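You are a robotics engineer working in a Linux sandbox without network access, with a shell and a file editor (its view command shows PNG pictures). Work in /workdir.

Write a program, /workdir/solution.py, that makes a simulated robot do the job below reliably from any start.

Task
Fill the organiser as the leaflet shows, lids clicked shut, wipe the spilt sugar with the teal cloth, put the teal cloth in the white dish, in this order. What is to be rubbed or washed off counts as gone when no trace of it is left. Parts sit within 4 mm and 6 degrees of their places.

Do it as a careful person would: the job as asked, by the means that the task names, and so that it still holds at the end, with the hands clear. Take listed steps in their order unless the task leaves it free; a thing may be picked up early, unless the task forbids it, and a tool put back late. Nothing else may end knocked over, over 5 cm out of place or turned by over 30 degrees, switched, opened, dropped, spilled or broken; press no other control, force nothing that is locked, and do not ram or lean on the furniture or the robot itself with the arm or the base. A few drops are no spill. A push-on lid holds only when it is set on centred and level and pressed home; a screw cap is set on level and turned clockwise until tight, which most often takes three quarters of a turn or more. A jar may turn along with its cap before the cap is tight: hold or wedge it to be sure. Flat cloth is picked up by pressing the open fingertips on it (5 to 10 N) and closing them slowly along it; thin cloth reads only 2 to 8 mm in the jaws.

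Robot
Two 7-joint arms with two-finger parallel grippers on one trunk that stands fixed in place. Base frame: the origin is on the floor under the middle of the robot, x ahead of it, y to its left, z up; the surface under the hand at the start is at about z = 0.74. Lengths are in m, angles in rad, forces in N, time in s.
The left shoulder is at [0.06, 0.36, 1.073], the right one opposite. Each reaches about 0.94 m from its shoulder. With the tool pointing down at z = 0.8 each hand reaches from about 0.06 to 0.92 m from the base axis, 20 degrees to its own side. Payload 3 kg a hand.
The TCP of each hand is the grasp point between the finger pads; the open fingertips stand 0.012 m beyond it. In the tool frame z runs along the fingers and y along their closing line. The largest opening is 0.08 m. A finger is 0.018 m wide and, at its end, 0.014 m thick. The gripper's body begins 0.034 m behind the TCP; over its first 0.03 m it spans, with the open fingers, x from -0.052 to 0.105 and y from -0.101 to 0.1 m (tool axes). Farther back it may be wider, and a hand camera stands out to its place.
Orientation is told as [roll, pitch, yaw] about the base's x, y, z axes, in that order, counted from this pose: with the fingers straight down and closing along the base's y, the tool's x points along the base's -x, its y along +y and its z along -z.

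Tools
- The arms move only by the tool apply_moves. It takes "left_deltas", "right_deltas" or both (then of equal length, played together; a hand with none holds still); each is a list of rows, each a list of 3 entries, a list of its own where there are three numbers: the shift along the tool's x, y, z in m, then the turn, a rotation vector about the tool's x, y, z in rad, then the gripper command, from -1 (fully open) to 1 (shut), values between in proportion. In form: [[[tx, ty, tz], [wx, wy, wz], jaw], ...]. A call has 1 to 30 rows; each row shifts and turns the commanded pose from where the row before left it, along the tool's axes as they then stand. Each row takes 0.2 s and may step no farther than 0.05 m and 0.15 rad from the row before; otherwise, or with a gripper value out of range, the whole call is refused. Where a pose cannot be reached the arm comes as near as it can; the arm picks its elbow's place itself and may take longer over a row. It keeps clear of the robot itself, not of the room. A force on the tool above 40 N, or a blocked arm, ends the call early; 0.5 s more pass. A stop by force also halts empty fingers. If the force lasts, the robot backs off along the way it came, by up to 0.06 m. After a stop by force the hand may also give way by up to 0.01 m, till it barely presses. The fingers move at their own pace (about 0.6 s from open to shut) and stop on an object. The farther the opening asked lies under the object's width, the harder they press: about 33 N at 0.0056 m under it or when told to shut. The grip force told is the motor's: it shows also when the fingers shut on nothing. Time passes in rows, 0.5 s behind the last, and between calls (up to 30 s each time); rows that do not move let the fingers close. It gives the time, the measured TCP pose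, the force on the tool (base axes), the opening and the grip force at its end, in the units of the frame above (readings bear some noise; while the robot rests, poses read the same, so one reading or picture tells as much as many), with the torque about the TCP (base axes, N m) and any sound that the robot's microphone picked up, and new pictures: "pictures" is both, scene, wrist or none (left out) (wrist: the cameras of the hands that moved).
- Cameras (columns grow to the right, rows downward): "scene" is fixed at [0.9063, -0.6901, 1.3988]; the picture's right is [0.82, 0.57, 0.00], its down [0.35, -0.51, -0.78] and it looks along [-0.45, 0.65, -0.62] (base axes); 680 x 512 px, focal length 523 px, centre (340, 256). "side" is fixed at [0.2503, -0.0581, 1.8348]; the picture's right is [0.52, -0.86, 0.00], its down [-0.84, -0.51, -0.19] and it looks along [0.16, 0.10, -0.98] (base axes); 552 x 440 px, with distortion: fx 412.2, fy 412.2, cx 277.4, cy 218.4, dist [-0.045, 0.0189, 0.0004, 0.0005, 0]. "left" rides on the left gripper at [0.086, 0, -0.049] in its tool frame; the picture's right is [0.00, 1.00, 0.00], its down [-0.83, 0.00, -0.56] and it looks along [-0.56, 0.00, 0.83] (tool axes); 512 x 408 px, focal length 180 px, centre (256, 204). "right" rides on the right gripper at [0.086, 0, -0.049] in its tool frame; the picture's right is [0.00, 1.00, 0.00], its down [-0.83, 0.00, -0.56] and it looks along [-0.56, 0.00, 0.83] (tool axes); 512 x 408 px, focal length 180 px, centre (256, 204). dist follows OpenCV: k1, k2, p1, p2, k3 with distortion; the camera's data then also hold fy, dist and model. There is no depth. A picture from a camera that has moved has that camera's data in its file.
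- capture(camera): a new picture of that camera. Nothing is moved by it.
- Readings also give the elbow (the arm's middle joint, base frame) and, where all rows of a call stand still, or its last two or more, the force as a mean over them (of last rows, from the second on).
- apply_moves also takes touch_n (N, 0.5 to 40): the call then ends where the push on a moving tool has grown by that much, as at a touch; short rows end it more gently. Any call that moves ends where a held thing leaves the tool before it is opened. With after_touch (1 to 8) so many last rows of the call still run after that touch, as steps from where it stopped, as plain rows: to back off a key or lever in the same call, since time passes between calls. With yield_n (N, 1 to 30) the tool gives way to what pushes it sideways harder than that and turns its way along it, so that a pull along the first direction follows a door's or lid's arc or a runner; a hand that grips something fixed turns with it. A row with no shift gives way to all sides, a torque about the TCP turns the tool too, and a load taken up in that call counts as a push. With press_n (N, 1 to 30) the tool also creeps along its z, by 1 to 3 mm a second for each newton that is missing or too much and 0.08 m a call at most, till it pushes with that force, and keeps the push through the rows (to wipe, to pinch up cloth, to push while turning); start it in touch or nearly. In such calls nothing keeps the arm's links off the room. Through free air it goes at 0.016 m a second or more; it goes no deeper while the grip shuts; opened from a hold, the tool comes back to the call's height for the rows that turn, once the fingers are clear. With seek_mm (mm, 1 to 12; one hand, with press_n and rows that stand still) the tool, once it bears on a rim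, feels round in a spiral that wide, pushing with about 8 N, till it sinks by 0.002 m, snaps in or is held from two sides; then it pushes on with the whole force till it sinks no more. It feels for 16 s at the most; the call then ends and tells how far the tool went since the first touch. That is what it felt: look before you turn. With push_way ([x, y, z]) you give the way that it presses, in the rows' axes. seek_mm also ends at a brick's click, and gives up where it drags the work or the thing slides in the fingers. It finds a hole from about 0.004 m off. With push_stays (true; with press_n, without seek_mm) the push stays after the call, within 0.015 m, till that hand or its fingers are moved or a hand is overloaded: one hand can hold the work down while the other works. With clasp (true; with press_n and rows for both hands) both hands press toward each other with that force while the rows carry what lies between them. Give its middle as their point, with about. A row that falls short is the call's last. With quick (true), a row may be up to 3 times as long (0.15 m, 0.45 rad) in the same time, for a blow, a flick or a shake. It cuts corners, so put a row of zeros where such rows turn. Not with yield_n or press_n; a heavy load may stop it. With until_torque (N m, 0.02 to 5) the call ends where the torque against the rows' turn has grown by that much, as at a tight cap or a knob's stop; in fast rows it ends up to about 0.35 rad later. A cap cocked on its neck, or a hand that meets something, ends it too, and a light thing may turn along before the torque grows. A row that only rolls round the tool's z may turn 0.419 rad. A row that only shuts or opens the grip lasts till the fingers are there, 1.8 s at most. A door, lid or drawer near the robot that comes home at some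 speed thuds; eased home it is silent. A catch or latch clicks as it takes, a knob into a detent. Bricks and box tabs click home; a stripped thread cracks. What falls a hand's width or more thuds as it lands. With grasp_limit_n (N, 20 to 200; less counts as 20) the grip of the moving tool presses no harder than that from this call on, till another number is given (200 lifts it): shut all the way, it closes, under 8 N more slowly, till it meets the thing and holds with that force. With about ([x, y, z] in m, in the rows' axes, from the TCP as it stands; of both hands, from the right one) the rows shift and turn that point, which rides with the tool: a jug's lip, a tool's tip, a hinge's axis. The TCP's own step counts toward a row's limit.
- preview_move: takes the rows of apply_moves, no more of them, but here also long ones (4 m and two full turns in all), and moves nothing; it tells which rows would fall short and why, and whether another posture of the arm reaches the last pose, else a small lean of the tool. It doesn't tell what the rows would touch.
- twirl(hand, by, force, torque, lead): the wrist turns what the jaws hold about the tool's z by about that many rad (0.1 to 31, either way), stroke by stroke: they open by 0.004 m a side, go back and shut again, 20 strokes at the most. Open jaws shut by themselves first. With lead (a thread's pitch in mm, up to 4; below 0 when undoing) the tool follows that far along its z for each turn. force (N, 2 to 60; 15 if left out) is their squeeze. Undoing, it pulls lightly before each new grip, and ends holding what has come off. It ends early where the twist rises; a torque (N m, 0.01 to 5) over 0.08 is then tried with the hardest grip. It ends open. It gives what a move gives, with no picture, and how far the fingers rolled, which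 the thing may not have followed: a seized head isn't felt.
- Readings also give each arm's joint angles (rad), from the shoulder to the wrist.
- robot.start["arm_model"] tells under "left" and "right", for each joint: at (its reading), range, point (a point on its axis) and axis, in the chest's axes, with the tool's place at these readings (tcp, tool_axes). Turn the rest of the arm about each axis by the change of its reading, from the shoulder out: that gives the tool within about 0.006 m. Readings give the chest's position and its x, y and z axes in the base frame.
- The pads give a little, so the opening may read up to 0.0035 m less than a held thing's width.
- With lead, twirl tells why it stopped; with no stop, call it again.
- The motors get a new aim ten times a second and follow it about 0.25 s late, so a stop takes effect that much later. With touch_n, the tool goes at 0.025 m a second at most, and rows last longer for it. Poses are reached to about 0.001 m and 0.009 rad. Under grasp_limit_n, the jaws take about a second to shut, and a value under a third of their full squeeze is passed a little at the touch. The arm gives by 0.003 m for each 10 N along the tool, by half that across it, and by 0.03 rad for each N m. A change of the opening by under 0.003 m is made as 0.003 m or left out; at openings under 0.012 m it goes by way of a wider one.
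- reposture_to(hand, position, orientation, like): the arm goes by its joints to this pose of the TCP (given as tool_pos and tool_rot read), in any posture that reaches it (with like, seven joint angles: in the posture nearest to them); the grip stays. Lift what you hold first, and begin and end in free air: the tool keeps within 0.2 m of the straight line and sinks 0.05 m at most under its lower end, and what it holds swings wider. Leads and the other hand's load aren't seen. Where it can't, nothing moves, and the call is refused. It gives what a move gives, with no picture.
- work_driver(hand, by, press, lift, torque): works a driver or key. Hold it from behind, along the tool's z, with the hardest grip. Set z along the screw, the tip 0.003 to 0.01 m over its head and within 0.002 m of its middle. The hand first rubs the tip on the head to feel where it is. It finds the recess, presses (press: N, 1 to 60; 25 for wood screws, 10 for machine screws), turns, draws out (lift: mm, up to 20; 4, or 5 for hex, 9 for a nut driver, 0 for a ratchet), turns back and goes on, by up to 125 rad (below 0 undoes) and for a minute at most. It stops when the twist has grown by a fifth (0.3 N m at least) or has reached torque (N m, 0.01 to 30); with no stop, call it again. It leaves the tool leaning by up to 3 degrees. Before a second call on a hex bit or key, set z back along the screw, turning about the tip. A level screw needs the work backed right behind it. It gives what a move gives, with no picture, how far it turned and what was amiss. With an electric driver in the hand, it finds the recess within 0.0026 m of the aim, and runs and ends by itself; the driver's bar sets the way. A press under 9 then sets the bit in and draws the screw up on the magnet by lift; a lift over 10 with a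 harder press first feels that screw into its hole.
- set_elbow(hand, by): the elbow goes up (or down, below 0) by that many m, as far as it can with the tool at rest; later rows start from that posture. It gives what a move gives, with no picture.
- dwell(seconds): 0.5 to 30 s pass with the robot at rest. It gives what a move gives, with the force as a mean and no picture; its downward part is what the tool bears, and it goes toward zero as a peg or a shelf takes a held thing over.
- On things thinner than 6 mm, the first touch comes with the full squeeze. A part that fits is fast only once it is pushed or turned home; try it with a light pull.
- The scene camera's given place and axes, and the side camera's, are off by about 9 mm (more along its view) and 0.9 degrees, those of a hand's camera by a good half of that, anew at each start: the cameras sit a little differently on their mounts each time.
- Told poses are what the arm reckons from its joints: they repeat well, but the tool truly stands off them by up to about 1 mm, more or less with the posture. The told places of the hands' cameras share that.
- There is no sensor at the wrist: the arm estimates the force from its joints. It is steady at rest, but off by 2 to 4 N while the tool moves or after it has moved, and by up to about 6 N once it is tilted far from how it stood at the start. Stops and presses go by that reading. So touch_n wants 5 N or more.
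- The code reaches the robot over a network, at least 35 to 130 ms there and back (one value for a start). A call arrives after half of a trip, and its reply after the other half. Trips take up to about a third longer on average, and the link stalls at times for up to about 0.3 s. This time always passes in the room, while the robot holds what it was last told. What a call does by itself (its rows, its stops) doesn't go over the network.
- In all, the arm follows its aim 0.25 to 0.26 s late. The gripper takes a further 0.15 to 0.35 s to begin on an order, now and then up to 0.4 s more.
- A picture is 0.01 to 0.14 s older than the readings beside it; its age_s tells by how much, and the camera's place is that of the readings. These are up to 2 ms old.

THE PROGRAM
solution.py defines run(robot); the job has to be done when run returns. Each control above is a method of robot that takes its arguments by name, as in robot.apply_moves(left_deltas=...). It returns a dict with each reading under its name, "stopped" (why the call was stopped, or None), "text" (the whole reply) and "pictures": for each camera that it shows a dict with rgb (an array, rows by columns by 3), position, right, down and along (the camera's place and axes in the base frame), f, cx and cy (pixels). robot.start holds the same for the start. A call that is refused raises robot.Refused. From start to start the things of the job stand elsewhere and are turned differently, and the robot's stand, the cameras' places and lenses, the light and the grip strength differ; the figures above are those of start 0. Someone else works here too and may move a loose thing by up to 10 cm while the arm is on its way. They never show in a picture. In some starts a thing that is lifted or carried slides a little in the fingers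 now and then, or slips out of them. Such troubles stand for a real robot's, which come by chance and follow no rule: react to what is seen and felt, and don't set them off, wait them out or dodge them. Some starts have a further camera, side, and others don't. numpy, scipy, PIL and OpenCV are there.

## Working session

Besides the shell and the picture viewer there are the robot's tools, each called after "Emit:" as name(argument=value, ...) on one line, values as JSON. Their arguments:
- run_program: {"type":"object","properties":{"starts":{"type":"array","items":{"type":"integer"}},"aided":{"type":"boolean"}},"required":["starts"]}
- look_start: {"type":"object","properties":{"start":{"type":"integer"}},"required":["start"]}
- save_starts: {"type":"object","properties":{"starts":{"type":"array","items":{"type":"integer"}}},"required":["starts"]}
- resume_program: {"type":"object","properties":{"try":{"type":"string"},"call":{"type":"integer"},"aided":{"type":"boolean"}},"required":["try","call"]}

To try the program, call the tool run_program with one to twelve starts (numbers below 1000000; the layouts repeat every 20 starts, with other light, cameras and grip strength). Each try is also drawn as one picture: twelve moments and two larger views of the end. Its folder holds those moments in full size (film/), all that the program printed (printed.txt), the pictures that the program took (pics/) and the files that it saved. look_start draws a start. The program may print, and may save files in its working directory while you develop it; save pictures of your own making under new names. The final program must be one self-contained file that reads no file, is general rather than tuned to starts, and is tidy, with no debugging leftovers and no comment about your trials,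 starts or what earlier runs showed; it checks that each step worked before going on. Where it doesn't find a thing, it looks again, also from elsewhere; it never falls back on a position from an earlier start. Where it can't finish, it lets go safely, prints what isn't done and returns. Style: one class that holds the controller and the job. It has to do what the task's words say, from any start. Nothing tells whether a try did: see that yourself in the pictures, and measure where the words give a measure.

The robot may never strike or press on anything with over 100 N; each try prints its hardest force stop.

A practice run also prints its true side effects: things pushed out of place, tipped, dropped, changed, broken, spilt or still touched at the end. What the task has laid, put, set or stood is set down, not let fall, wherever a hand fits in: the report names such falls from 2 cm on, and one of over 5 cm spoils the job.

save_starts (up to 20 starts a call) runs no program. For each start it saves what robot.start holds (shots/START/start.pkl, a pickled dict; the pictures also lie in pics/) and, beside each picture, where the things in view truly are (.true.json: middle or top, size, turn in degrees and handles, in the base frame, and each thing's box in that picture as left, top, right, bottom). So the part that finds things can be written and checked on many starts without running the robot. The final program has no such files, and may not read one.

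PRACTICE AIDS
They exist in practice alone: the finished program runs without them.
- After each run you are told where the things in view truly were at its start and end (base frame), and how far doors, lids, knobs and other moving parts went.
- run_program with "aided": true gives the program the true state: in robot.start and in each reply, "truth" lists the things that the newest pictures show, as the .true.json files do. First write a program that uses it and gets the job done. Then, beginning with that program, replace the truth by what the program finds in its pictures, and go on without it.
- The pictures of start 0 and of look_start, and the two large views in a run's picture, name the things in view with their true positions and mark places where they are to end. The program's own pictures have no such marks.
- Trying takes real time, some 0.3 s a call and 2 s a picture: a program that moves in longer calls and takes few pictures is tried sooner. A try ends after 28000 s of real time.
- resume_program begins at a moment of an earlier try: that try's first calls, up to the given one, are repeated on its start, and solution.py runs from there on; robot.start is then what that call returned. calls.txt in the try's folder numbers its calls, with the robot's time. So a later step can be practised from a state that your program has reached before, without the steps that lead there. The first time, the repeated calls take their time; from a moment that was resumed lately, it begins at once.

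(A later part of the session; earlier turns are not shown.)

```bash
cd /workdir && ls && cat build.sh && wc -l src/*
```

```text
an.py
base.py
build.sh
colstat.py
data.py
dev.py
exp.py
expcore.py
expmain.py
fitshape.py
fittray.py
layouts.py
mkc.py
mkcal.py
pics
rp.py
runs
shots
solution.py
src
start0
swatch.py
t1.py
tmp
tp1.py
tv1.py
tv2.py
tv3.py
tv4.py
tv5.py
tv6.py
vt.py
#!/bin/bash
# build.sh [final]
cd /workdir; cat src/a_geometry.py src/b_vision.py src/c_planning.py src/d_job.py > tmp/final.py
if [ "$1" = final ]; then cp tmp/final.py solution.py; else cat tmp/final.py src/spy.py $2 > solution.py; fi
python -c "import ast;ast.parse(open('solution.py').read())" && wc -l solution.py
  376 src/a_geometry.py
  560 src/b_vision.py
  267 src/c_planning.py
  624 src/d_job.py
   88 src/spy.py
 1915 total
```

```bash
cd /workdir && cat src/a_geometry.py
```

```text
"""Fill the table organiser, wipe up the spilt sugar and put the cloth in the dish.

Everything is found with the two hand cameras, which are first calibrated on the
organiser's tray. Lengths are in metres and angles in radians. A pose is a 4 x 4
matrix; a thing's own frame has its origin in the middle of its underside.
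"""

import functools
import itertools
from collections import Counter, defaultdict
from types import SimpleNamespace

import cv2
import numpy as np
from scipy.ndimage import map_coordinates, maximum_filter1d
from scipy.sparse.csgraph import connected_components
from scipy.spatial import ConvexHull, cKDTree
from scipy.spatial.transform import Rotation

# ---------------------------------------------------------------------------- poses

FINGERS_DOWN = np.diag([-1.0, 1.0, -1.0, 1.0])


def pose_of(position=(0, 0, 0), roll=0.0, pitch=0.0, yaw=0.0):
    """Pose from a position and turns about the base's x, y and z axes."""
    pose = np.eye(4)
    pose[:3, :3] = Rotation.from_euler("xyz", [roll, pitch, yaw]).as_matrix()
    pose[:3, 3] = position
    return pose


def tool_pose(position, yaw=0.0, tilt=0.0, roll=0.0):
    """Pose of a hand that points down, leaning by tilt about its closing line."""
    return pose_of(position, roll, tilt, yaw) @ FINGERS_DOWN


def small_motion(step):
    """Pose from a shift and a rotation vector."""
    pose = np.eye(4)
    pose[:3, :3] = Rotation.from_rotvec(step[3:]).as_matrix()
    pose[:3, 3] = step[:3]
    return pose


def shifted(pose, shift):
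    moved = pose.copy()
    moved[:3, 3] += shift
    return moved


def raised(pose, height):
    return shifted(pose, (0, 0, height))


def inverse(pose):
    return np.linalg.inv(pose)


def transform(pose, points):
    return points @ pose[:3, :3].T + pose[:3, 3]


def heading(pose):
    return np.arctan2(pose[1, 0], pose[0, 0])


def wrapped(angle, period=2 * np.pi):
    return (angle + period / 2) % period - period / 2


def unit(vectors):
    return vectors / (np.linalg.norm(vectors, axis=-1, keepdims=True) + 1e-12)


# --------------------------------------------------------------------------- shapes

def circle(radius, z, centre=(0, 0), count=36):
    angles = np.arange(count) * 2 * np.pi / count
    return np.column_stack([centre[0] + radius * np.cos(angles),
                            centre[1] + radius * np.sin(angles), np.full(count, z)])


def rectangle(length, width, z, centre=(0, 0)):
    corners = np.array([(1, 1), (-1, 1), (-1, -1), (1, -1)]) * (length / 2, width / 2)
    return np.column_stack([corners + centre, np.full(4, z)])


def along_loop(corners, spacing):
    """Evenly spaced points on a closed polygon, and the polygon's direction at each."""
    sides = np.roll(corners, -1, axis=0) - corners
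    lengths = np.linalg.norm(sides, axis=1)
    ends = np.cumsum(lengths)
    count = max(4, round(ends[-1] / spacing))
    marks = (np.arange(count) + 0.5) * ends[-1] / count
    side = np.searchsorted(ends, marks)
    share = 1 - (ends[side] - marks) / lengths[side]
    return corners[side] + share[:, None] * sides[side], unit(sides[side])


def edge_samples(points, directions, face, other_face):
    """Rows of a point on an edge, the edge's direction and its two faces' normals."""
    return np.stack(np.broadcast_arrays(points, directions, face, other_face), axis=1)


def rim(corners, facing=1):
    """Edge samples round the mouth of a hollow that opens up (1) or down (-1)."""
    points, directions = along_loop(corners, 0.004)
    return edge_samples(points, directions, (0, 0, facing), np.cross((0, 0, 1), directions))


def solid(*loops, colour=None, spacing=0.004):
    """Convex solid round some corner loops, with samples of its edges and shuffled surface."""
    corners = np.vstack(loops)
    hull = ConvexHull(corners)
    faces = hull.equations[:, :3]
    points, normals, edges = [], [], []
    for index, (triangle, face) in enumerate(zip(corners[hull.simplices], faces)):
        a, b, c = triangle
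        steps = int(np.ceil(max(np.linalg.norm([b - a, c - a, c - b], axis=1)) / spacing * 2))
        u, v = np.triu_indices(steps + 1)
        points.append(a + np.outer(u / steps, b - a) + np.outer(1 - v / steps, c - a))
        normals.append(np.tile(face, (len(u), 1)))
        for start, end, neighbour in zip((b, c, a), (c, a, b), hull.neighbors[index]):
            if neighbour > index and face @ faces[neighbour] < 0.9999:
                count = max(1, round(np.linalg.norm(end - start) / spacing))
                marks = start + np.outer((np.arange(count) + 0.5) / count, end - start)
                edges.append(edge_samples(marks, unit(end - start), face, faces[neighbour]))
    points, normals = np.vstack(points), np.vstack(normals)
    kept = np.unique(np.round(points / spacing).astype(int), axis=0, return_index=True)[1]
    kept = np.random.default_rng(0).permutation(kept)
    return SimpleNamespace(corners=corners, planes=np.unique(hull.equations.round(7), axis=0),
                           points=points[kept], normals=normals[kept], edges=np.vstack(edges),
                           colour=colour)


def block(length, width, bottom, top, colour=None, centre=(0, 0)):
    return solid(rectangle(length, width, bottom, centre),
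                 rectangle(length, width, top, centre), colour=colour)


def lathed(*profile, colour=None):
    return solid(*(circle(radius, z) for radius, z in profile), colour=colour)


def cloud(*solids):
    """Points on the faces and edges of some solids."""
    sharp = [piece.edges[(piece.edges[:, 2] * piece.edges[:, 3]).sum(axis=1) < 0.9, 0]
             for piece in solids]
    return np.vstack([piece.points for piece in solids] + sharp)


def shape(*solids, rims=(), hollow=None, turn=0.0):
    """A thing made of solids; it looks the same after a turn by `turn` (0: any turn).

    hollow: for a lid, the outline of its open underside and a loop that shows through it.
    """
    points = cloud(*solids)
    centre = (points.min(axis=0) + points.max(axis=0)) / 2
    mouth, inside = hollow or (None, None)
    return SimpleNamespace(
        solids=solids, rims=(*rims, rim(mouth, facing=-1)) if hollow else rims, mouth=mouth,
        inside=hollow and rim(inside, facing=-1), turn=turn, points=points, centre=centre,
        radius=np.linalg.norm(points - centre, axis=1).max(), height=points[:, 2].max())


def cruet(body, cap):
    return shape(lathed((0.019, 0), (0.020, 0.003), (0.020, 0.0465), (0.0108, 0.0685), colour=body),
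                 lathed((0.0147, 0.0685), (0.0147, 0.082), (0.010, 0.086), colour=cap))


TABLE = 0.74
TRAY_TOP = 0.018
POCKET_FLOOR = 0.006
SHAPES = {
    "tray": shape(block(0.148, 0.240, 0, TRAY_TOP, "birch"),
                  block(0.022, 0.022, 0.005, 0.008, "red", (-0.040, 0.078)),
                  block(0.022, 0.022, 0.005, 0.008, "yellow", (-0.040, 0.0)),
                  turn=2 * np.pi, rims=(
        rim(rectangle(0.061, 0.133, TRAY_TOP, (0.034, 0.043))),
        rim(circle(0.029, TRAY_TOP, (0.034, -0.078))),
        rim(circle(0.021, TRAY_TOP, (-0.040, 0.078))),
        rim(circle(0.021, TRAY_TOP, (-0.040, 0.0))),
        rim(circle(0.018, TRAY_TOP, (-0.040, -0.078))))),
    "leaflet": shape(solid(rectangle(0.193, 0.42, 0.004), rectangle(0.002, 0.42, 0.265, (0.055, 0)),
                           colour="white", spacing=0.006), turn=2 * np.pi),
    "dish": shape(solid(*(circle(0.016, z, corner[:2], 16) for z in (0, 0.016)
                          for corner in rectangle(0.138, 0.128, 0)), colour="white"), turn=np.pi),
    "cloth": shape(block(0.11, 0.11, 0, 0.014, "teal"), turn=np.pi),
    "gathered cloth": shape(block(0.13, 0.08, -0.02, 0.04, "teal"), turn=np.pi),
    "holder": shape(block(0.131, 0.059, 0, 0.016, "black"),
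                    block(0.123, 0.051, 0.016, 0.0295, "black"), turn=np.pi),
    "pack": shape(block(0.1115, 0.0405, 0, 0.045, "tissue"), turn=np.pi),
    "squeezed pack": shape(block(0.1115, 0.0375, 0, 0.045, "tissue"), turn=np.pi),
    "cover": shape(block(0.131, 0.0584, 0, 0.0436, "black"), turn=np.pi,
                   rims=(rim(circle(0.012, 0.0436) * (3.23, 1, 1)),),
                   hollow=(rectangle(0.125, 0.053, 0), circle(0.012, 0.042) * (3.23, 1, 1))),
    "flask": shape(lathed((0.0265, 0), (0.028, 0.004), (0.028, 0.0945), colour="peach"),
                   lathed((0.028, 0.0945), (0.028, 0.112), colour="black"),
                   lathed((0.028, 0.112), (0.028, 0.120), colour="peach")),
    "soy": cruet("dark", "red"),
    "vinegar": cruet("amber", "yellow"),
    "pot": shape(lathed((0.0148, 0), (0.0168, 0.0015), (0.0168, 0.0445), colour="green"),
                 lathed((0.0143, 0.0445), (0.0143, 0.0535), colour="green"),
                 lathed((0.0125, 0.0535), (0.011, 0.061))),
    "cap": shape(lathed((0.0175, 0), (0.0175, 0.022), (0.015, 0.024), colour="white"),
                 hollow=(circle(0.0147, 0), circle(0.0147, 0.021))),
}

LEAN_STEP = np.pi / 20
FROM_ABOVE = LEAN_STEP * np.arange(-6, 7)
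FROM_ASIDE = LEAN_STEP * np.array([-12, -10, -8, 8, 10, 12])
FROM_BELOW = LEAN_STEP * np.array([-16, -15, -14, 14, 15, 16])
HALF_WAY = LEAN_STEP * np.array([-6, -5, -4, 4, 5, 6])


def grip(depth, width, x=0.0, y=0.0, yaw=0.0, roll=0.0, leans=FROM_ABOVE, cost=0.0):
    """Where a part, turned by the roll, may be taken, the fingertips down to the height `depth`."""
    return SimpleNamespace(depth=depth, width=width, x=x, y=y, yaw=yaw, roll=roll, leans=leans,
                           cost=cost)


def box_grips(name, end, depth, width, depth_from_below):
    """A box is taken across its middle or near an end; at a corner if it lies on its side."""
    length, breadth, height = 2 * SHAPES[name].points.max(axis=0) * (1, 1, 0.5)
    grips = [grip(depth, width)]
    for sign in (-1, 1):
        grips += [grip(depth, width, sign * end, cost=1.5),
                  grip(depth_from_below, breadth, sign * end, leans=FROM_BELOW)]
        grips += [grip(breadth / 2 - 0.019, height, sign * (length / 2 - 0.0065), -height / 2, yaw,
                       np.pi / 2, HALF_WAY) for yaw in (0, np.pi)]
    return grips


def part(seat, grips, sink=TRAY_TOP - POCKET_FLOOR, base="tray", squeeze=40, press=None):
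    """A part's seat in the tray's frame, its grips, and how far it sinks into or over its base.

    For a lid, press is the opening of the fingers with which their tips press it home.
    """
    return SimpleNamespace(seat=pose_of(seat, yaw=np.pi / 2), grips=grips, sink=sink, base=base,
                           squeeze=squeeze, press=press)


WALL_GRIPS = [grip(0.0195, 0.003, x, y, yaw, leans=FROM_ABOVE[3:-3], cost=2.5) for x, y, yaw in (
    (0, 0.024, 0), (0, -0.024, 0), (0.060, 0, np.pi / 2), (-0.060, 0, np.pi / 2))]
CRUET_GRIPS = [grip(0.067, 0.029), grip(0.027, 0.040, leans=FROM_ASIDE)]
PARTS = {  # in the leaflet's order
    "holder": part((0.034, 0.043, POCKET_FLOOR),
                   box_grips("holder", 0.048, 0.0195, 0.051, 0.020) + WALL_GRIPS),
    "pack": part((0.034, 0.043, POCKET_FLOOR + 0.003),
                 box_grips("pack", 0.040, 0.031, 0.041, 0.022),
                 sink=0.027, base="holder", squeeze=20),
    "cover": part((0.034, 0.043, POCKET_FLOOR + 0.016),
                  box_grips("cover", 0.048, 0.018, 0.059, 0.026),
                  sink=0.033, base="holder", press=0.028),
    "flask": part((0.034, -0.078, POCKET_FLOOR),
                  [grip(0.093, 0.056), grip(0.058, 0.056, leans=FROM_ASIDE)]),
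    "soy": part((-0.040, 0.078, POCKET_FLOOR), CRUET_GRIPS),
    "vinegar": part((-0.040, 0.0, POCKET_FLOOR), CRUET_GRIPS),
    "pot": part((-0.040, -0.078, POCKET_FLOOR),
                [grip(0.029, 0.034), grip(0.024, 0.034, leans=FROM_ASIDE)]),
    "cap": part((-0.040, -0.078, POCKET_FLOOR + 0.0445),
                [grip(0.0058, 0.035), grip(0.012, 0.035, leans=FROM_ASIDE),
                 grip(0.018, 0.035, leans=FROM_BELOW)],
                sink=0.017, base="pot", press=0.0),
}
CLOTH_GRIPS = [grip(0.003, 0.056, leans=[lean], cost=3 * abs(lean)) for lean in FROM_ABOVE[3:-3]]

# ------------------------------------------------------------------------ the robot

HANDS = {"left": 1, "right": -1}
SHOULDERS = {hand: np.array([0.06, 0.36 * side, 1.073]) for hand, side in HANDS.items()}
UPPER_ARM = 0.327
FOREARM = 0.393
FULL_OPENING = 0.08
FINGERTIP = 0.012
PAD_MIDDLE = 0.0035
CAMERA_TILT = 0.597
CAMERA_MOUNT = pose_of((0.086, 0, -0.0492), pitch=-CAMERA_TILT) @ pose_of(yaw=np.pi / 2)
PALM = solid(rectangle(0.044, 0.202, -0.034), rectangle(0.060, 0.204, -0.105), spacing=0.007)
HAND_POINTS = cloud(
    PALM,
    block(0.024, 0.032, -0.080, -0.044, centre=(-0.040, 0)),
    solid(rectangle(0.002, 0.03, -0.046, (0.094, 0)), rectangle(0.036, 0.03, -0.063, (0.091, 0)),
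          rectangle(0.07, 0.014, -0.085, (0.062, 0))),
    solid(rectangle(0.09, 0.18, -0.105), rectangle(0.09, 0.18, -0.150), spacing=0.015))
FINGER = (block(0.018, 0.014, -0.005, FINGERTIP, centre=(0, 0.007)),
          solid(rectangle(0.018, 0.006, -0.005, (0, 0.011)),
                rectangle(0.021, 0.014, -0.022, (0, 0.020)),
                rectangle(0.021, 0.014, -0.036, (0, 0.020))))
FINGER_POINTS = cloud(*FINGER)
WRIST_POINTS = np.vstack([circle(0.07 * np.cos(angle), -0.07 * np.sin(angle), count=12)
                          for angle in (0, 0.5, 1, 1.4)])


def finger_poses(opening):
    """The two fingers' poses in the tool's frame."""
    return pose_of((0, opening / 2, 0)), pose_of((0, -opening / 2, 0), yaw=np.pi)


def tip_depth(lean):
    """How far the fingertips of a leaning hand stand out beyond its TCP, downward."""
    return FINGERTIP * np.cos(lean) + 0.009 * abs(np.sin(lean)) * np.sign(np.cos(lean).round(3))


def hand_points(opening):
    """Points on the hand and its fingers, in the tool's frame."""
    return np.vstack([HAND_POINTS, *(transform(finger, FINGER_POINTS)
                                     for finger in finger_poses(opening))])


def wrist_centre(hand, pose):
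    """About where the arm's wrist is when its tool stands at the pose."""
    along = pose[:3, 2]
    top = pose[:3, 3] - 0.207 * along
    inward = SHOULDERS[hand] - top
    return top + 0.088 * unit(inward - (inward @ along) * along)


def forearm_axis(hand, wrist, offset=0.0):
    """The direction from the wrist to an elbow that is kept high, raised by an angle."""
    inward = SHOULDERS[hand] - wrist
    reach = np.linalg.norm(inward)
    cosine = (reach ** 2 + FOREARM ** 2 - UPPER_ARM ** 2) / (2 * reach * FOREARM)
    pitch = np.arcsin(inward[2] / reach) + np.arccos(min(1, cosine)) + offset
    return np.append(np.cos(pitch) * unit(inward[:2]), np.sin(pitch))


def forearm_points(hand, pose):
    """Points on the wrist and the lower forearm."""
    wrist = wrist_centre(hand, pose)
    centres = wrist + np.outer((0, 0.07, 0.14), forearm_axis(hand, wrist))
    return (centres[:, None] + WRIST_POINTS).reshape(-1, 3)


def wrist_turn(hand, pose):
    """The tool's yaw, and how far it lies from the middle of the last joint's range."""
    offset = pose[:3, 3] - SHOULDERS[hand]
    middle = np.arctan2(offset[1], offset[0]) - HANDS[hand] * np.pi / 4
    turn = wrapped(heading(pose @ FINGERS_DOWN) - middle)
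    return middle + turn, turn


def strain(hand, pose):
    """Cost of the arm's posture at a pose: 0 when easy, infinite when out of reach."""
    wrist = wrist_centre(hand, pose)
    reach = np.linalg.norm(wrist - SHOULDERS[hand])
    turn = abs(wrist_turn(hand, pose)[1])
    if reach > 0.712 or reach < 0.22 or turn > 2.75:
        return np.inf
    bend = -pose[:3, 2] @ forearm_axis(hand, wrist, 0.21 + np.pi / 2)  # the wrist flips near 0
    return (max(0, reach - 0.67) * 30 + max(0, 0.29 - reach) * 20 + max(0, turn - 2.2) * 2
            + max(0, 0.35 - bend) * 4 + 0.05 * turn)


def waypoints(hand, start, end, pace, turn_pace=0.14):
    """Poses from start to end on a straight line, turning the way the wrist can."""
    def coordinates(pose):
        roll, tilt, _ = Rotation.from_matrix((pose @ FINGERS_DOWN)[:3, :3]).as_euler("xyz")
        return np.array([*pose[:3, 3], wrist_turn(hand, pose)[0], tilt, roll])

    first, change = coordinates(start), coordinates(end) - coordinates(start)
    if abs(wrapped(change[3])) < 0.3:
        change[3] = wrapped(change[3])
    count = int(np.ceil(max(np.linalg.norm(change[:3]) / pace,
                            np.linalg.norm(change[3:]) / turn_pace, 1e-6)))
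    return [tool_pose(step[:3], *step[3:])
            for step in first + np.outer(np.arange(1, count + 1) / count, change)]


def deltas(poses, jaw):
    """The rows of a move that leads through the poses."""
    steps = [inverse(before) @ after for before, after in zip(poses, poses[1:])]
    return [[step[:3, 3].tolist(), Rotation.from_matrix(step[:3, :3]).as_rotvec().tolist(), jaw]
            for step in steps]
```

```bash
cd /workdir && sed -n 1,300p src/b_vision.py
```

```text
# ------------------------------------------------------------------------- pictures

TABLE_COLOUR = np.array([147.0, 110.0, 41.0])
COLOURS = {  # RGB in light and in shade, in a picture that is balanced on the table top
    "wood": ((145, 106, 30), (150, 113, 45), (160, 127, 62), (100, 73, 22)),
    "birch": ((92, 71, 40), (119, 100, 67), (161, 140, 98), (70, 56, 34)),
    "white": ((102, 90, 73), (115, 107, 94), (136, 139, 135), (185, 189, 184)),
    "tissue": ((114, 108, 96), (101, 147, 162), (140, 148, 148), (141, 171, 182), (196, 205, 208),
               (70, 100, 110)),
    "black": ((12, 12, 12), (22, 18, 14), (25, 25, 24), (42, 44, 45)),
    "peach": ((121, 87, 54), (112, 94, 69), (105, 95, 78), (130, 97, 69)),
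    "dark": ((41, 29, 11), (47, 32, 7), (42, 33, 20), (45, 39, 33)),
    "amber": ((88, 51, 9), (88, 54, 22), (89, 61, 38), (62, 37, 10)),
    "yellow": ((125, 101, 19), (163, 140, 37), (179, 157, 61)),
    "red": ((85, 25, 20), (123, 32, 29), (125, 46, 44), (151, 70, 69)),
    "green": ((35, 52, 27), (47, 54, 27), (41, 65, 38)),
    "teal": ((20, 71, 74), (19, 90, 95), (13, 45, 44), (35, 95, 98)),
}
CHANNEL = {colour: index for index, colour in enumerate(COLOURS)}
WORKSPACE = np.array([(0.15, -0.85), (1.25, 0.85)])
VOXEL = 0.006
FIXED = (0, 0, 0, 0, 0, 0)


def colour_features(rgb):
    """Two hues and a brightness, each in units of its usual scatter."""
    red, green, blue = np.moveaxis(np.log(np.asarray(rgb, np.float32) + 20), -1, 0)
    return np.stack([(red - green) / 0.04, (blue - green) / 0.1, (red + green + blue) / 0.75], -1)


def colour_odds(image):
    """For each pixel and colour, how well it fits as against the best fitting one (0 to 255)."""
    swatches = colour_features(np.vstack(list(COLOURS.values())))
    owners = np.repeat(np.eye(len(COLOURS), dtype=np.float32),
                       [len(shades) for shades in COLOURS.values()], axis=0)
    features = colour_features(image).reshape(-1, 3)
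    squares = (features ** 2).sum(axis=1)[:, None] - 2 * features @ swatches.T
    likeness = np.square(np.square(6 / (6 + squares + (swatches ** 2).sum(axis=1)))) @ owners
    odds = likeness / (likeness.max(axis=1, keepdims=True) + 1e-4)
    return np.uint8(255 * odds).reshape(*image.shape[:2], -1)


def table_colour(rgb):
    """The median colour of a picture's wooden pixels, or None if it has too few."""
    red, green, blue = np.moveaxis(rgb.astype(float), -1, 0)
    wooden = (red > 40) & (blue < 0.5 * red) & (green > 0.6 * red) & (green < 0.92 * red)
    return np.median(rgb[wooden], axis=0) if wooden.sum() > 2000 else None


def make_view(hand, picture, balance, opening, correction):
    """A hand camera's picture with all that is needed to measure in it."""
    told = pose_of(picture["position"])
    told[:3, :3] = Rotation.from_matrix(
        np.column_stack([picture["right"], picture["down"], picture["along"]])).as_matrix()
    image = cv2.GaussianBlur(picture["rgb"].astype(np.float32), (0, 0), 0.6)
    image *= np.float32(TABLE_COLOUR / balance)
    view = SimpleNamespace(hand=hand, told=told, tool=told @ inverse(CAMERA_MOUNT), image=image,
                           odds=colour_odds(image), opening=opening, focal=picture["f"],
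                           centre=np.array([picture["cx"], picture["cy"]]) - 0.5)
    correct_view(view, correction)
    return view


def correct_view(view, correction):
    """Place the camera on its mount and mask what its own hand covers (None: not known yet)."""
    view.pose = view.told if correction is None else view.told @ correction
    view.clear = np.ones(view.image.shape[:2], np.float32)
    covers = [transform(finger, piece.corners)
              for finger in finger_poses(view.opening) for piece in FINGER] + [PALM.points]
    for points in covers:
        pixels = project(view, transform(view.tool, points))
        paint(view.clear, pixels[pixels[:, 1] > 0], 0, 20 if correction is None else 4)


def paint(mask, pixels, value, margin):
    """Fill the convex outline of some pixels, and a margin round it."""
    outline = cv2.convexHull(pixels.round().astype(np.int32))
    cv2.fillConvexPoly(mask, outline, value)
    cv2.polylines(mask, [outline], True, value, 2 * margin + 1)


def project(view, points):
    """Pixels of points; those behind the camera land far outside the picture."""
    local = transform(inverse(view.pose), points)
    pixels = view.centre + view.focal * local[..., :2] / np.maximum(local[..., 2:], 1e-3)
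    return np.where(local[..., 2:] > 0.01, pixels, -1e4).astype(np.float32)


def sample(image, pixels):
    """An image's values at a two-dimensional array of pixels; zero outside it."""
    return cv2.remap(image, pixels.astype(np.float32), None, cv2.INTER_LINEAR)


def hidden(points, eye, name, pose, margin):
    """Which points a thing, grown by the margin, hides from the eye."""
    model = SHAPES[name]
    points, eye = transform(inverse(pose), points), transform(inverse(pose), eye)
    near = np.linalg.norm(np.cross(unit(points - eye), model.centre - eye), axis=1)
    near = np.flatnonzero(near < model.radius + 0.003)
    result = np.zeros(len(points), bool)
    for piece in model.solids if len(near) else ():
        normals, offsets = piece.planes[:, :3], piece.planes[:, 3] - margin
        start, end = points[near] @ normals.T + offsets, normals @ eye + offsets
        crossing = start / (start - end + 1e-12)
        enter = np.where(start > end, crossing, 0).max(axis=1, initial=0)
        leave = np.where(start < end, crossing, 1).min(axis=1, initial=1)
        result[near] |= enter < leave
    return result


def in_sight(view, points, scene, own=None):
    """Which points the view shows, past the hand and past the things of the scene."""
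    shown = sample(view.clear, project(view, points)[None])[0] > 0.99
    for name, pose in scene.items():
        shown[shown] = ~hidden(points[shown], view.pose[:3, 3], name, pose,
                               -0.0007 if name == own else 0.0005)
    return shown


# --------------------------------------------------------------- searching by colour

def unexplained(view, scene):
    """A copy of a view in which colours count for less where the scene's things explain them."""
    explained = np.zeros(view.clear.shape, np.uint8)
    for name, pose in scene.items():
        for piece in SHAPES[name].solids:
            pixels = project(view, transform(pose, piece.corners))
            if piece.colour and np.abs(pixels).max() < 5000:
                mask = np.zeros_like(explained)
                paint(mask, pixels, 1, 2)
                explained = np.maximum(explained, mask * view.odds[..., CHANNEL[piece.colour]])
    odds = np.uint8(view.odds * (1 - explained[..., None] * np.float32(0.5 / 255)))
    return SimpleNamespace(**{**vars(view), "odds": odds})


def colour_volume(views, colours, area, height):
    """For each voxel over an area, the mean odds of some colours over the views that show it."""
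    axes = [np.arange(start, end, VOXEL)
            for start, end in zip((*area.min(axis=0), TABLE), (*area.max(axis=0), TABLE + height))]
    grid = np.stack(np.meshgrid(*axes, indexing="ij"), axis=-1).astype(np.float32)
    total = np.zeros((len(grid), grid[0].size // 3, len(colours) + 1), np.float32)
    for view in views:
        layers = np.dstack([*(view.odds[..., CHANNEL[colour]] * view.clear / 255
                              for colour in colours), view.clear])
        total += sample(layers, project(view, grid.reshape(len(grid), -1, 3)))
    odds = (total[..., :-1] / (total[..., -1:] + 0.05)).reshape(*grid.shape[:3], -1)
    return SimpleNamespace(grid=grid[:, :, 0], odds={
        colour: odds[..., index].transpose(2, 0, 1).copy() for index, colour in enumerate(colours)})


def table_outline(views):
    """The corners of the smallest rectangle round the largest wooden patch."""
    volume = colour_volume(views, ["wood"], WORKSPACE, VOXEL / 2)
    wood = np.uint8(volume.odds["wood"][0] > 0.7)
    _, labels, stats, _ = cv2.connectedComponentsWithStats(cv2.erode(wood, None))
    if len(stats) < 2:
        raise RuntimeError("the table was not found")
    patch = volume.grid[labels == 1 + stats[1:, cv2.CC_STAT_AREA].argmax()]
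    return cv2.boxPoints(cv2.minAreaRect(np.float32(1000 * patch[:, :2]))) / 1000


def inset(outline, points):
    """How far points lie inside a convex outline, seen from above."""
    sides = ConvexHull(outline).equations
    return -(points[..., :2] @ sides[:, :2].T + sides[:, 2]).max(axis=-1)


@functools.cache
def colour_probes(name):
    """Points where a thing makes a colour likely (weight over 0) or unlikely (under 0)."""
    if name == "leaflet":
        return [(along_loop(rectangle(0.193 + 0.02 * sign, 0.42 + 0.02 * sign, 0), 0.01)[0],
                 "wood", sign) for sign in (-1, 1)]
    probes = []
    pieces = [piece for piece in SHAPES[name].solids if piece.colour]
    for piece in pieces:
        body = piece.points[:200] - 0.002 * piece.normals[:200]
        shell = piece.points[:200] + 0.011 * piece.normals[:200]
        for other in SHAPES[name].solids:
            shell = shell[(shell @ other.planes[:, :3].T + other.planes[:, 3]).max(axis=1) > 0.006]
        probes += [(body, piece.colour, 1 / len(pieces)), (shell, piece.colour, -0.7 / len(pieces))]
    return probes


def colour_match(volume, probes, rest):
    """How well a thing that rests like this matches the volume, at each of its places."""
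    rows, columns = volume.grid.shape[:2]
    score = np.zeros((rows, columns), np.float32)
    for points, colour, weight in probes:
        odds = volume.odds[colour]
        cells = np.round(transform(rest, points) / VOXEL).astype(int)
        cells = cells[(cells[:, 2] >= 0) & (cells[:, 2] < len(odds))
                      & (np.abs(cells[:, :2]) < (rows, columns)).all(axis=1)]
        for row, column, layer in cells:
            source = odds[layer, max(0, row):rows + row, max(0, column):columns + column]
            score[max(0, -row):rows - row, max(0, -column):columns - column] += (
                source * np.float32(weight / len(cells)))
    return score


def likely_poses(volume, name, rests, allowed, count):
    """The best matching poses of a thing, at some distance from each other."""
    probes = colour_probes(name)
    scores = np.stack([colour_match(volume, probes, rest) for rest in rests]) * allowed
    poses = []
    while len(poses) < count and scores.max() > 0.03:
        rest, row, column = np.unravel_index(scores.argmax(), scores.shape)
        poses.append(shifted(rests[rest], volume.grid[row, column]))
        distance = np.linalg.norm(volume.grid - volume.grid[row, column], axis=-1)
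        scores[:, distance < 0.5 * SHAPES[name].radius] = 0
    return poses


def tumbled_poses(volume, name, count):
    """Well matching poses of a thing that may lie any way round, found by random climbing."""
    model, generator = SHAPES[name], np.random.default_rng(0)

    def match(middles, turns):
        score = 0
        for points, colour, weight in colour_probes(name):
            cells = ((points[:100] - model.centre) @ turns.inv().as_matrix() + middles[:, None]
                     - volume.grid[0, 0]) / VOXEL
            odds = map_coordinates(volume.odds[colour], cells[..., [2, 0, 1]].T, order=1)
            score += weight * odds.mean(axis=0)
        return score

    chances = sum(volume.odds.values()).astype(float) ** 4 + 1e-9
    cells = np.unravel_index(generator.choice(chances.size, 4000, p=chances.ravel() / chances.sum()),
                             chances.shape)
    middles = volume.grid[0, 0] + VOXEL * np.column_stack(cells)[:, [1, 2, 0]]
    turns = Rotation.random(len(middles), random_state=0)
    best = match(middles, turns).argsort()[-40:]
    for spread in np.geomspace(0.5, 0.06, 10):
        steps = spread * generator.normal(size=(len(best), 30, 6))
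        steps[:, 0] = 0
        steps, copies = steps.reshape(-1, 6), np.repeat(best, 30)
        middles = middles[copies] + 0.03 * steps[:, :3]
        turns = Rotation.from_rotvec(steps[:, 3:]) * turns[copies]
        scores = match(middles, turns)
        best = scores.reshape(-1, 30).argmax(axis=1) + 30 * np.arange(len(best))
    poses = []
    for index in best[(-scores[best]).argsort()]:
        pose = small_motion(np.r_[middles[index], turns[index].as_rotvec()]) @ pose_of(-model.centre)
        if len(poses) < count and all(difference(name, pose, other) > 0.012 for other in poses):
            poses.append(pose)
    return poses


def difference(name, pose, other):
    """How far a thing's points lie apart at most in two poses, apart from turns that don't show."""
    model, change = SHAPES[name], inverse(pose) @ other
    hidden_turn = heading(change) - (model.turn and wrapped(heading(change), model.turn))
    change = change @ pose_of(yaw=-hidden_turn)
    return np.linalg.norm(transform(change, model.points[::5]) - model.points[::5], axis=1).max()


# ----------------------------------------------------------------- fitting by edges

def visible_edges(view, name, scene):
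    """Samples of the edges of a thing that a view shows, with their colour channels.

    The channel is -1 where the edge isn't part of the outline of a coloured solid.
    """
    model, pose = SHAPES[name], scene[name]
    eye = transform(inverse(pose), view.pose[:3, 3])
    found, channels = [], []
    for edges, colour in ([(piece.edges, piece.colour) for piece in model.solids]
                          + [(edges, None) for edges in model.rims]):
        facing = np.einsum("nij,nj->ni", edges[:, 2:], unit(eye - edges[:, 0]))
        outline = facing.prod(axis=1) < 0
        crease = (facing.min(axis=1) > 0.2) & ((edges[:, 2] * edges[:, 3]).sum(axis=1) < 0.7)
        found.append(edges[outline | crease])
        channels.append(np.where(outline, CHANNEL.get(colour, -1), -1)[outline | crease])
    surface = [edges[:, 0] for edges in found]
    if model.mouth is not None and eye[2] < 0:
        points = model.inside[:, 0]
        crossings = points + (eye - points) * points[:, 2:] / (points[:, 2:] - eye[2])
        through = inset(model.mouth[:, :2], crossings) > 0.001
        found.append(model.inside[through])
        channels.append(np.full(through.sum(), -1))
        surface.append(crossings[through])
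    shown = in_sight(view, transform(pose, np.vstack(surface)), scene, own=name)
    return np.vstack(found)[shown], np.concatenate(channels)[shown]


def match_edges(view, name, scene, reach):
    """Look for a thing's edges within some pixels of where the scene has them."""
    edges, channels = visible_edges(view, name, scene)
    if len(edges) < 8:
        return None
    pose = scene[name]
    points = transform(pose, edges[:, 0])
    pixels = project(view, points)
    along = unit(project(view, transform(pose, edges[:, 0] + 0.001 * edges[:, 1])) - pixels)
    outward = project(view, transform(pose, edges[:, 0] + 0.001 * (edges[:, 2] + edges[:, 3])))
    normals = along[:, ::-1] * (1, -1)
    normals *= np.where(((outward - pixels) * normals).sum(axis=1) < 0, -1, 1)[:, None]
```

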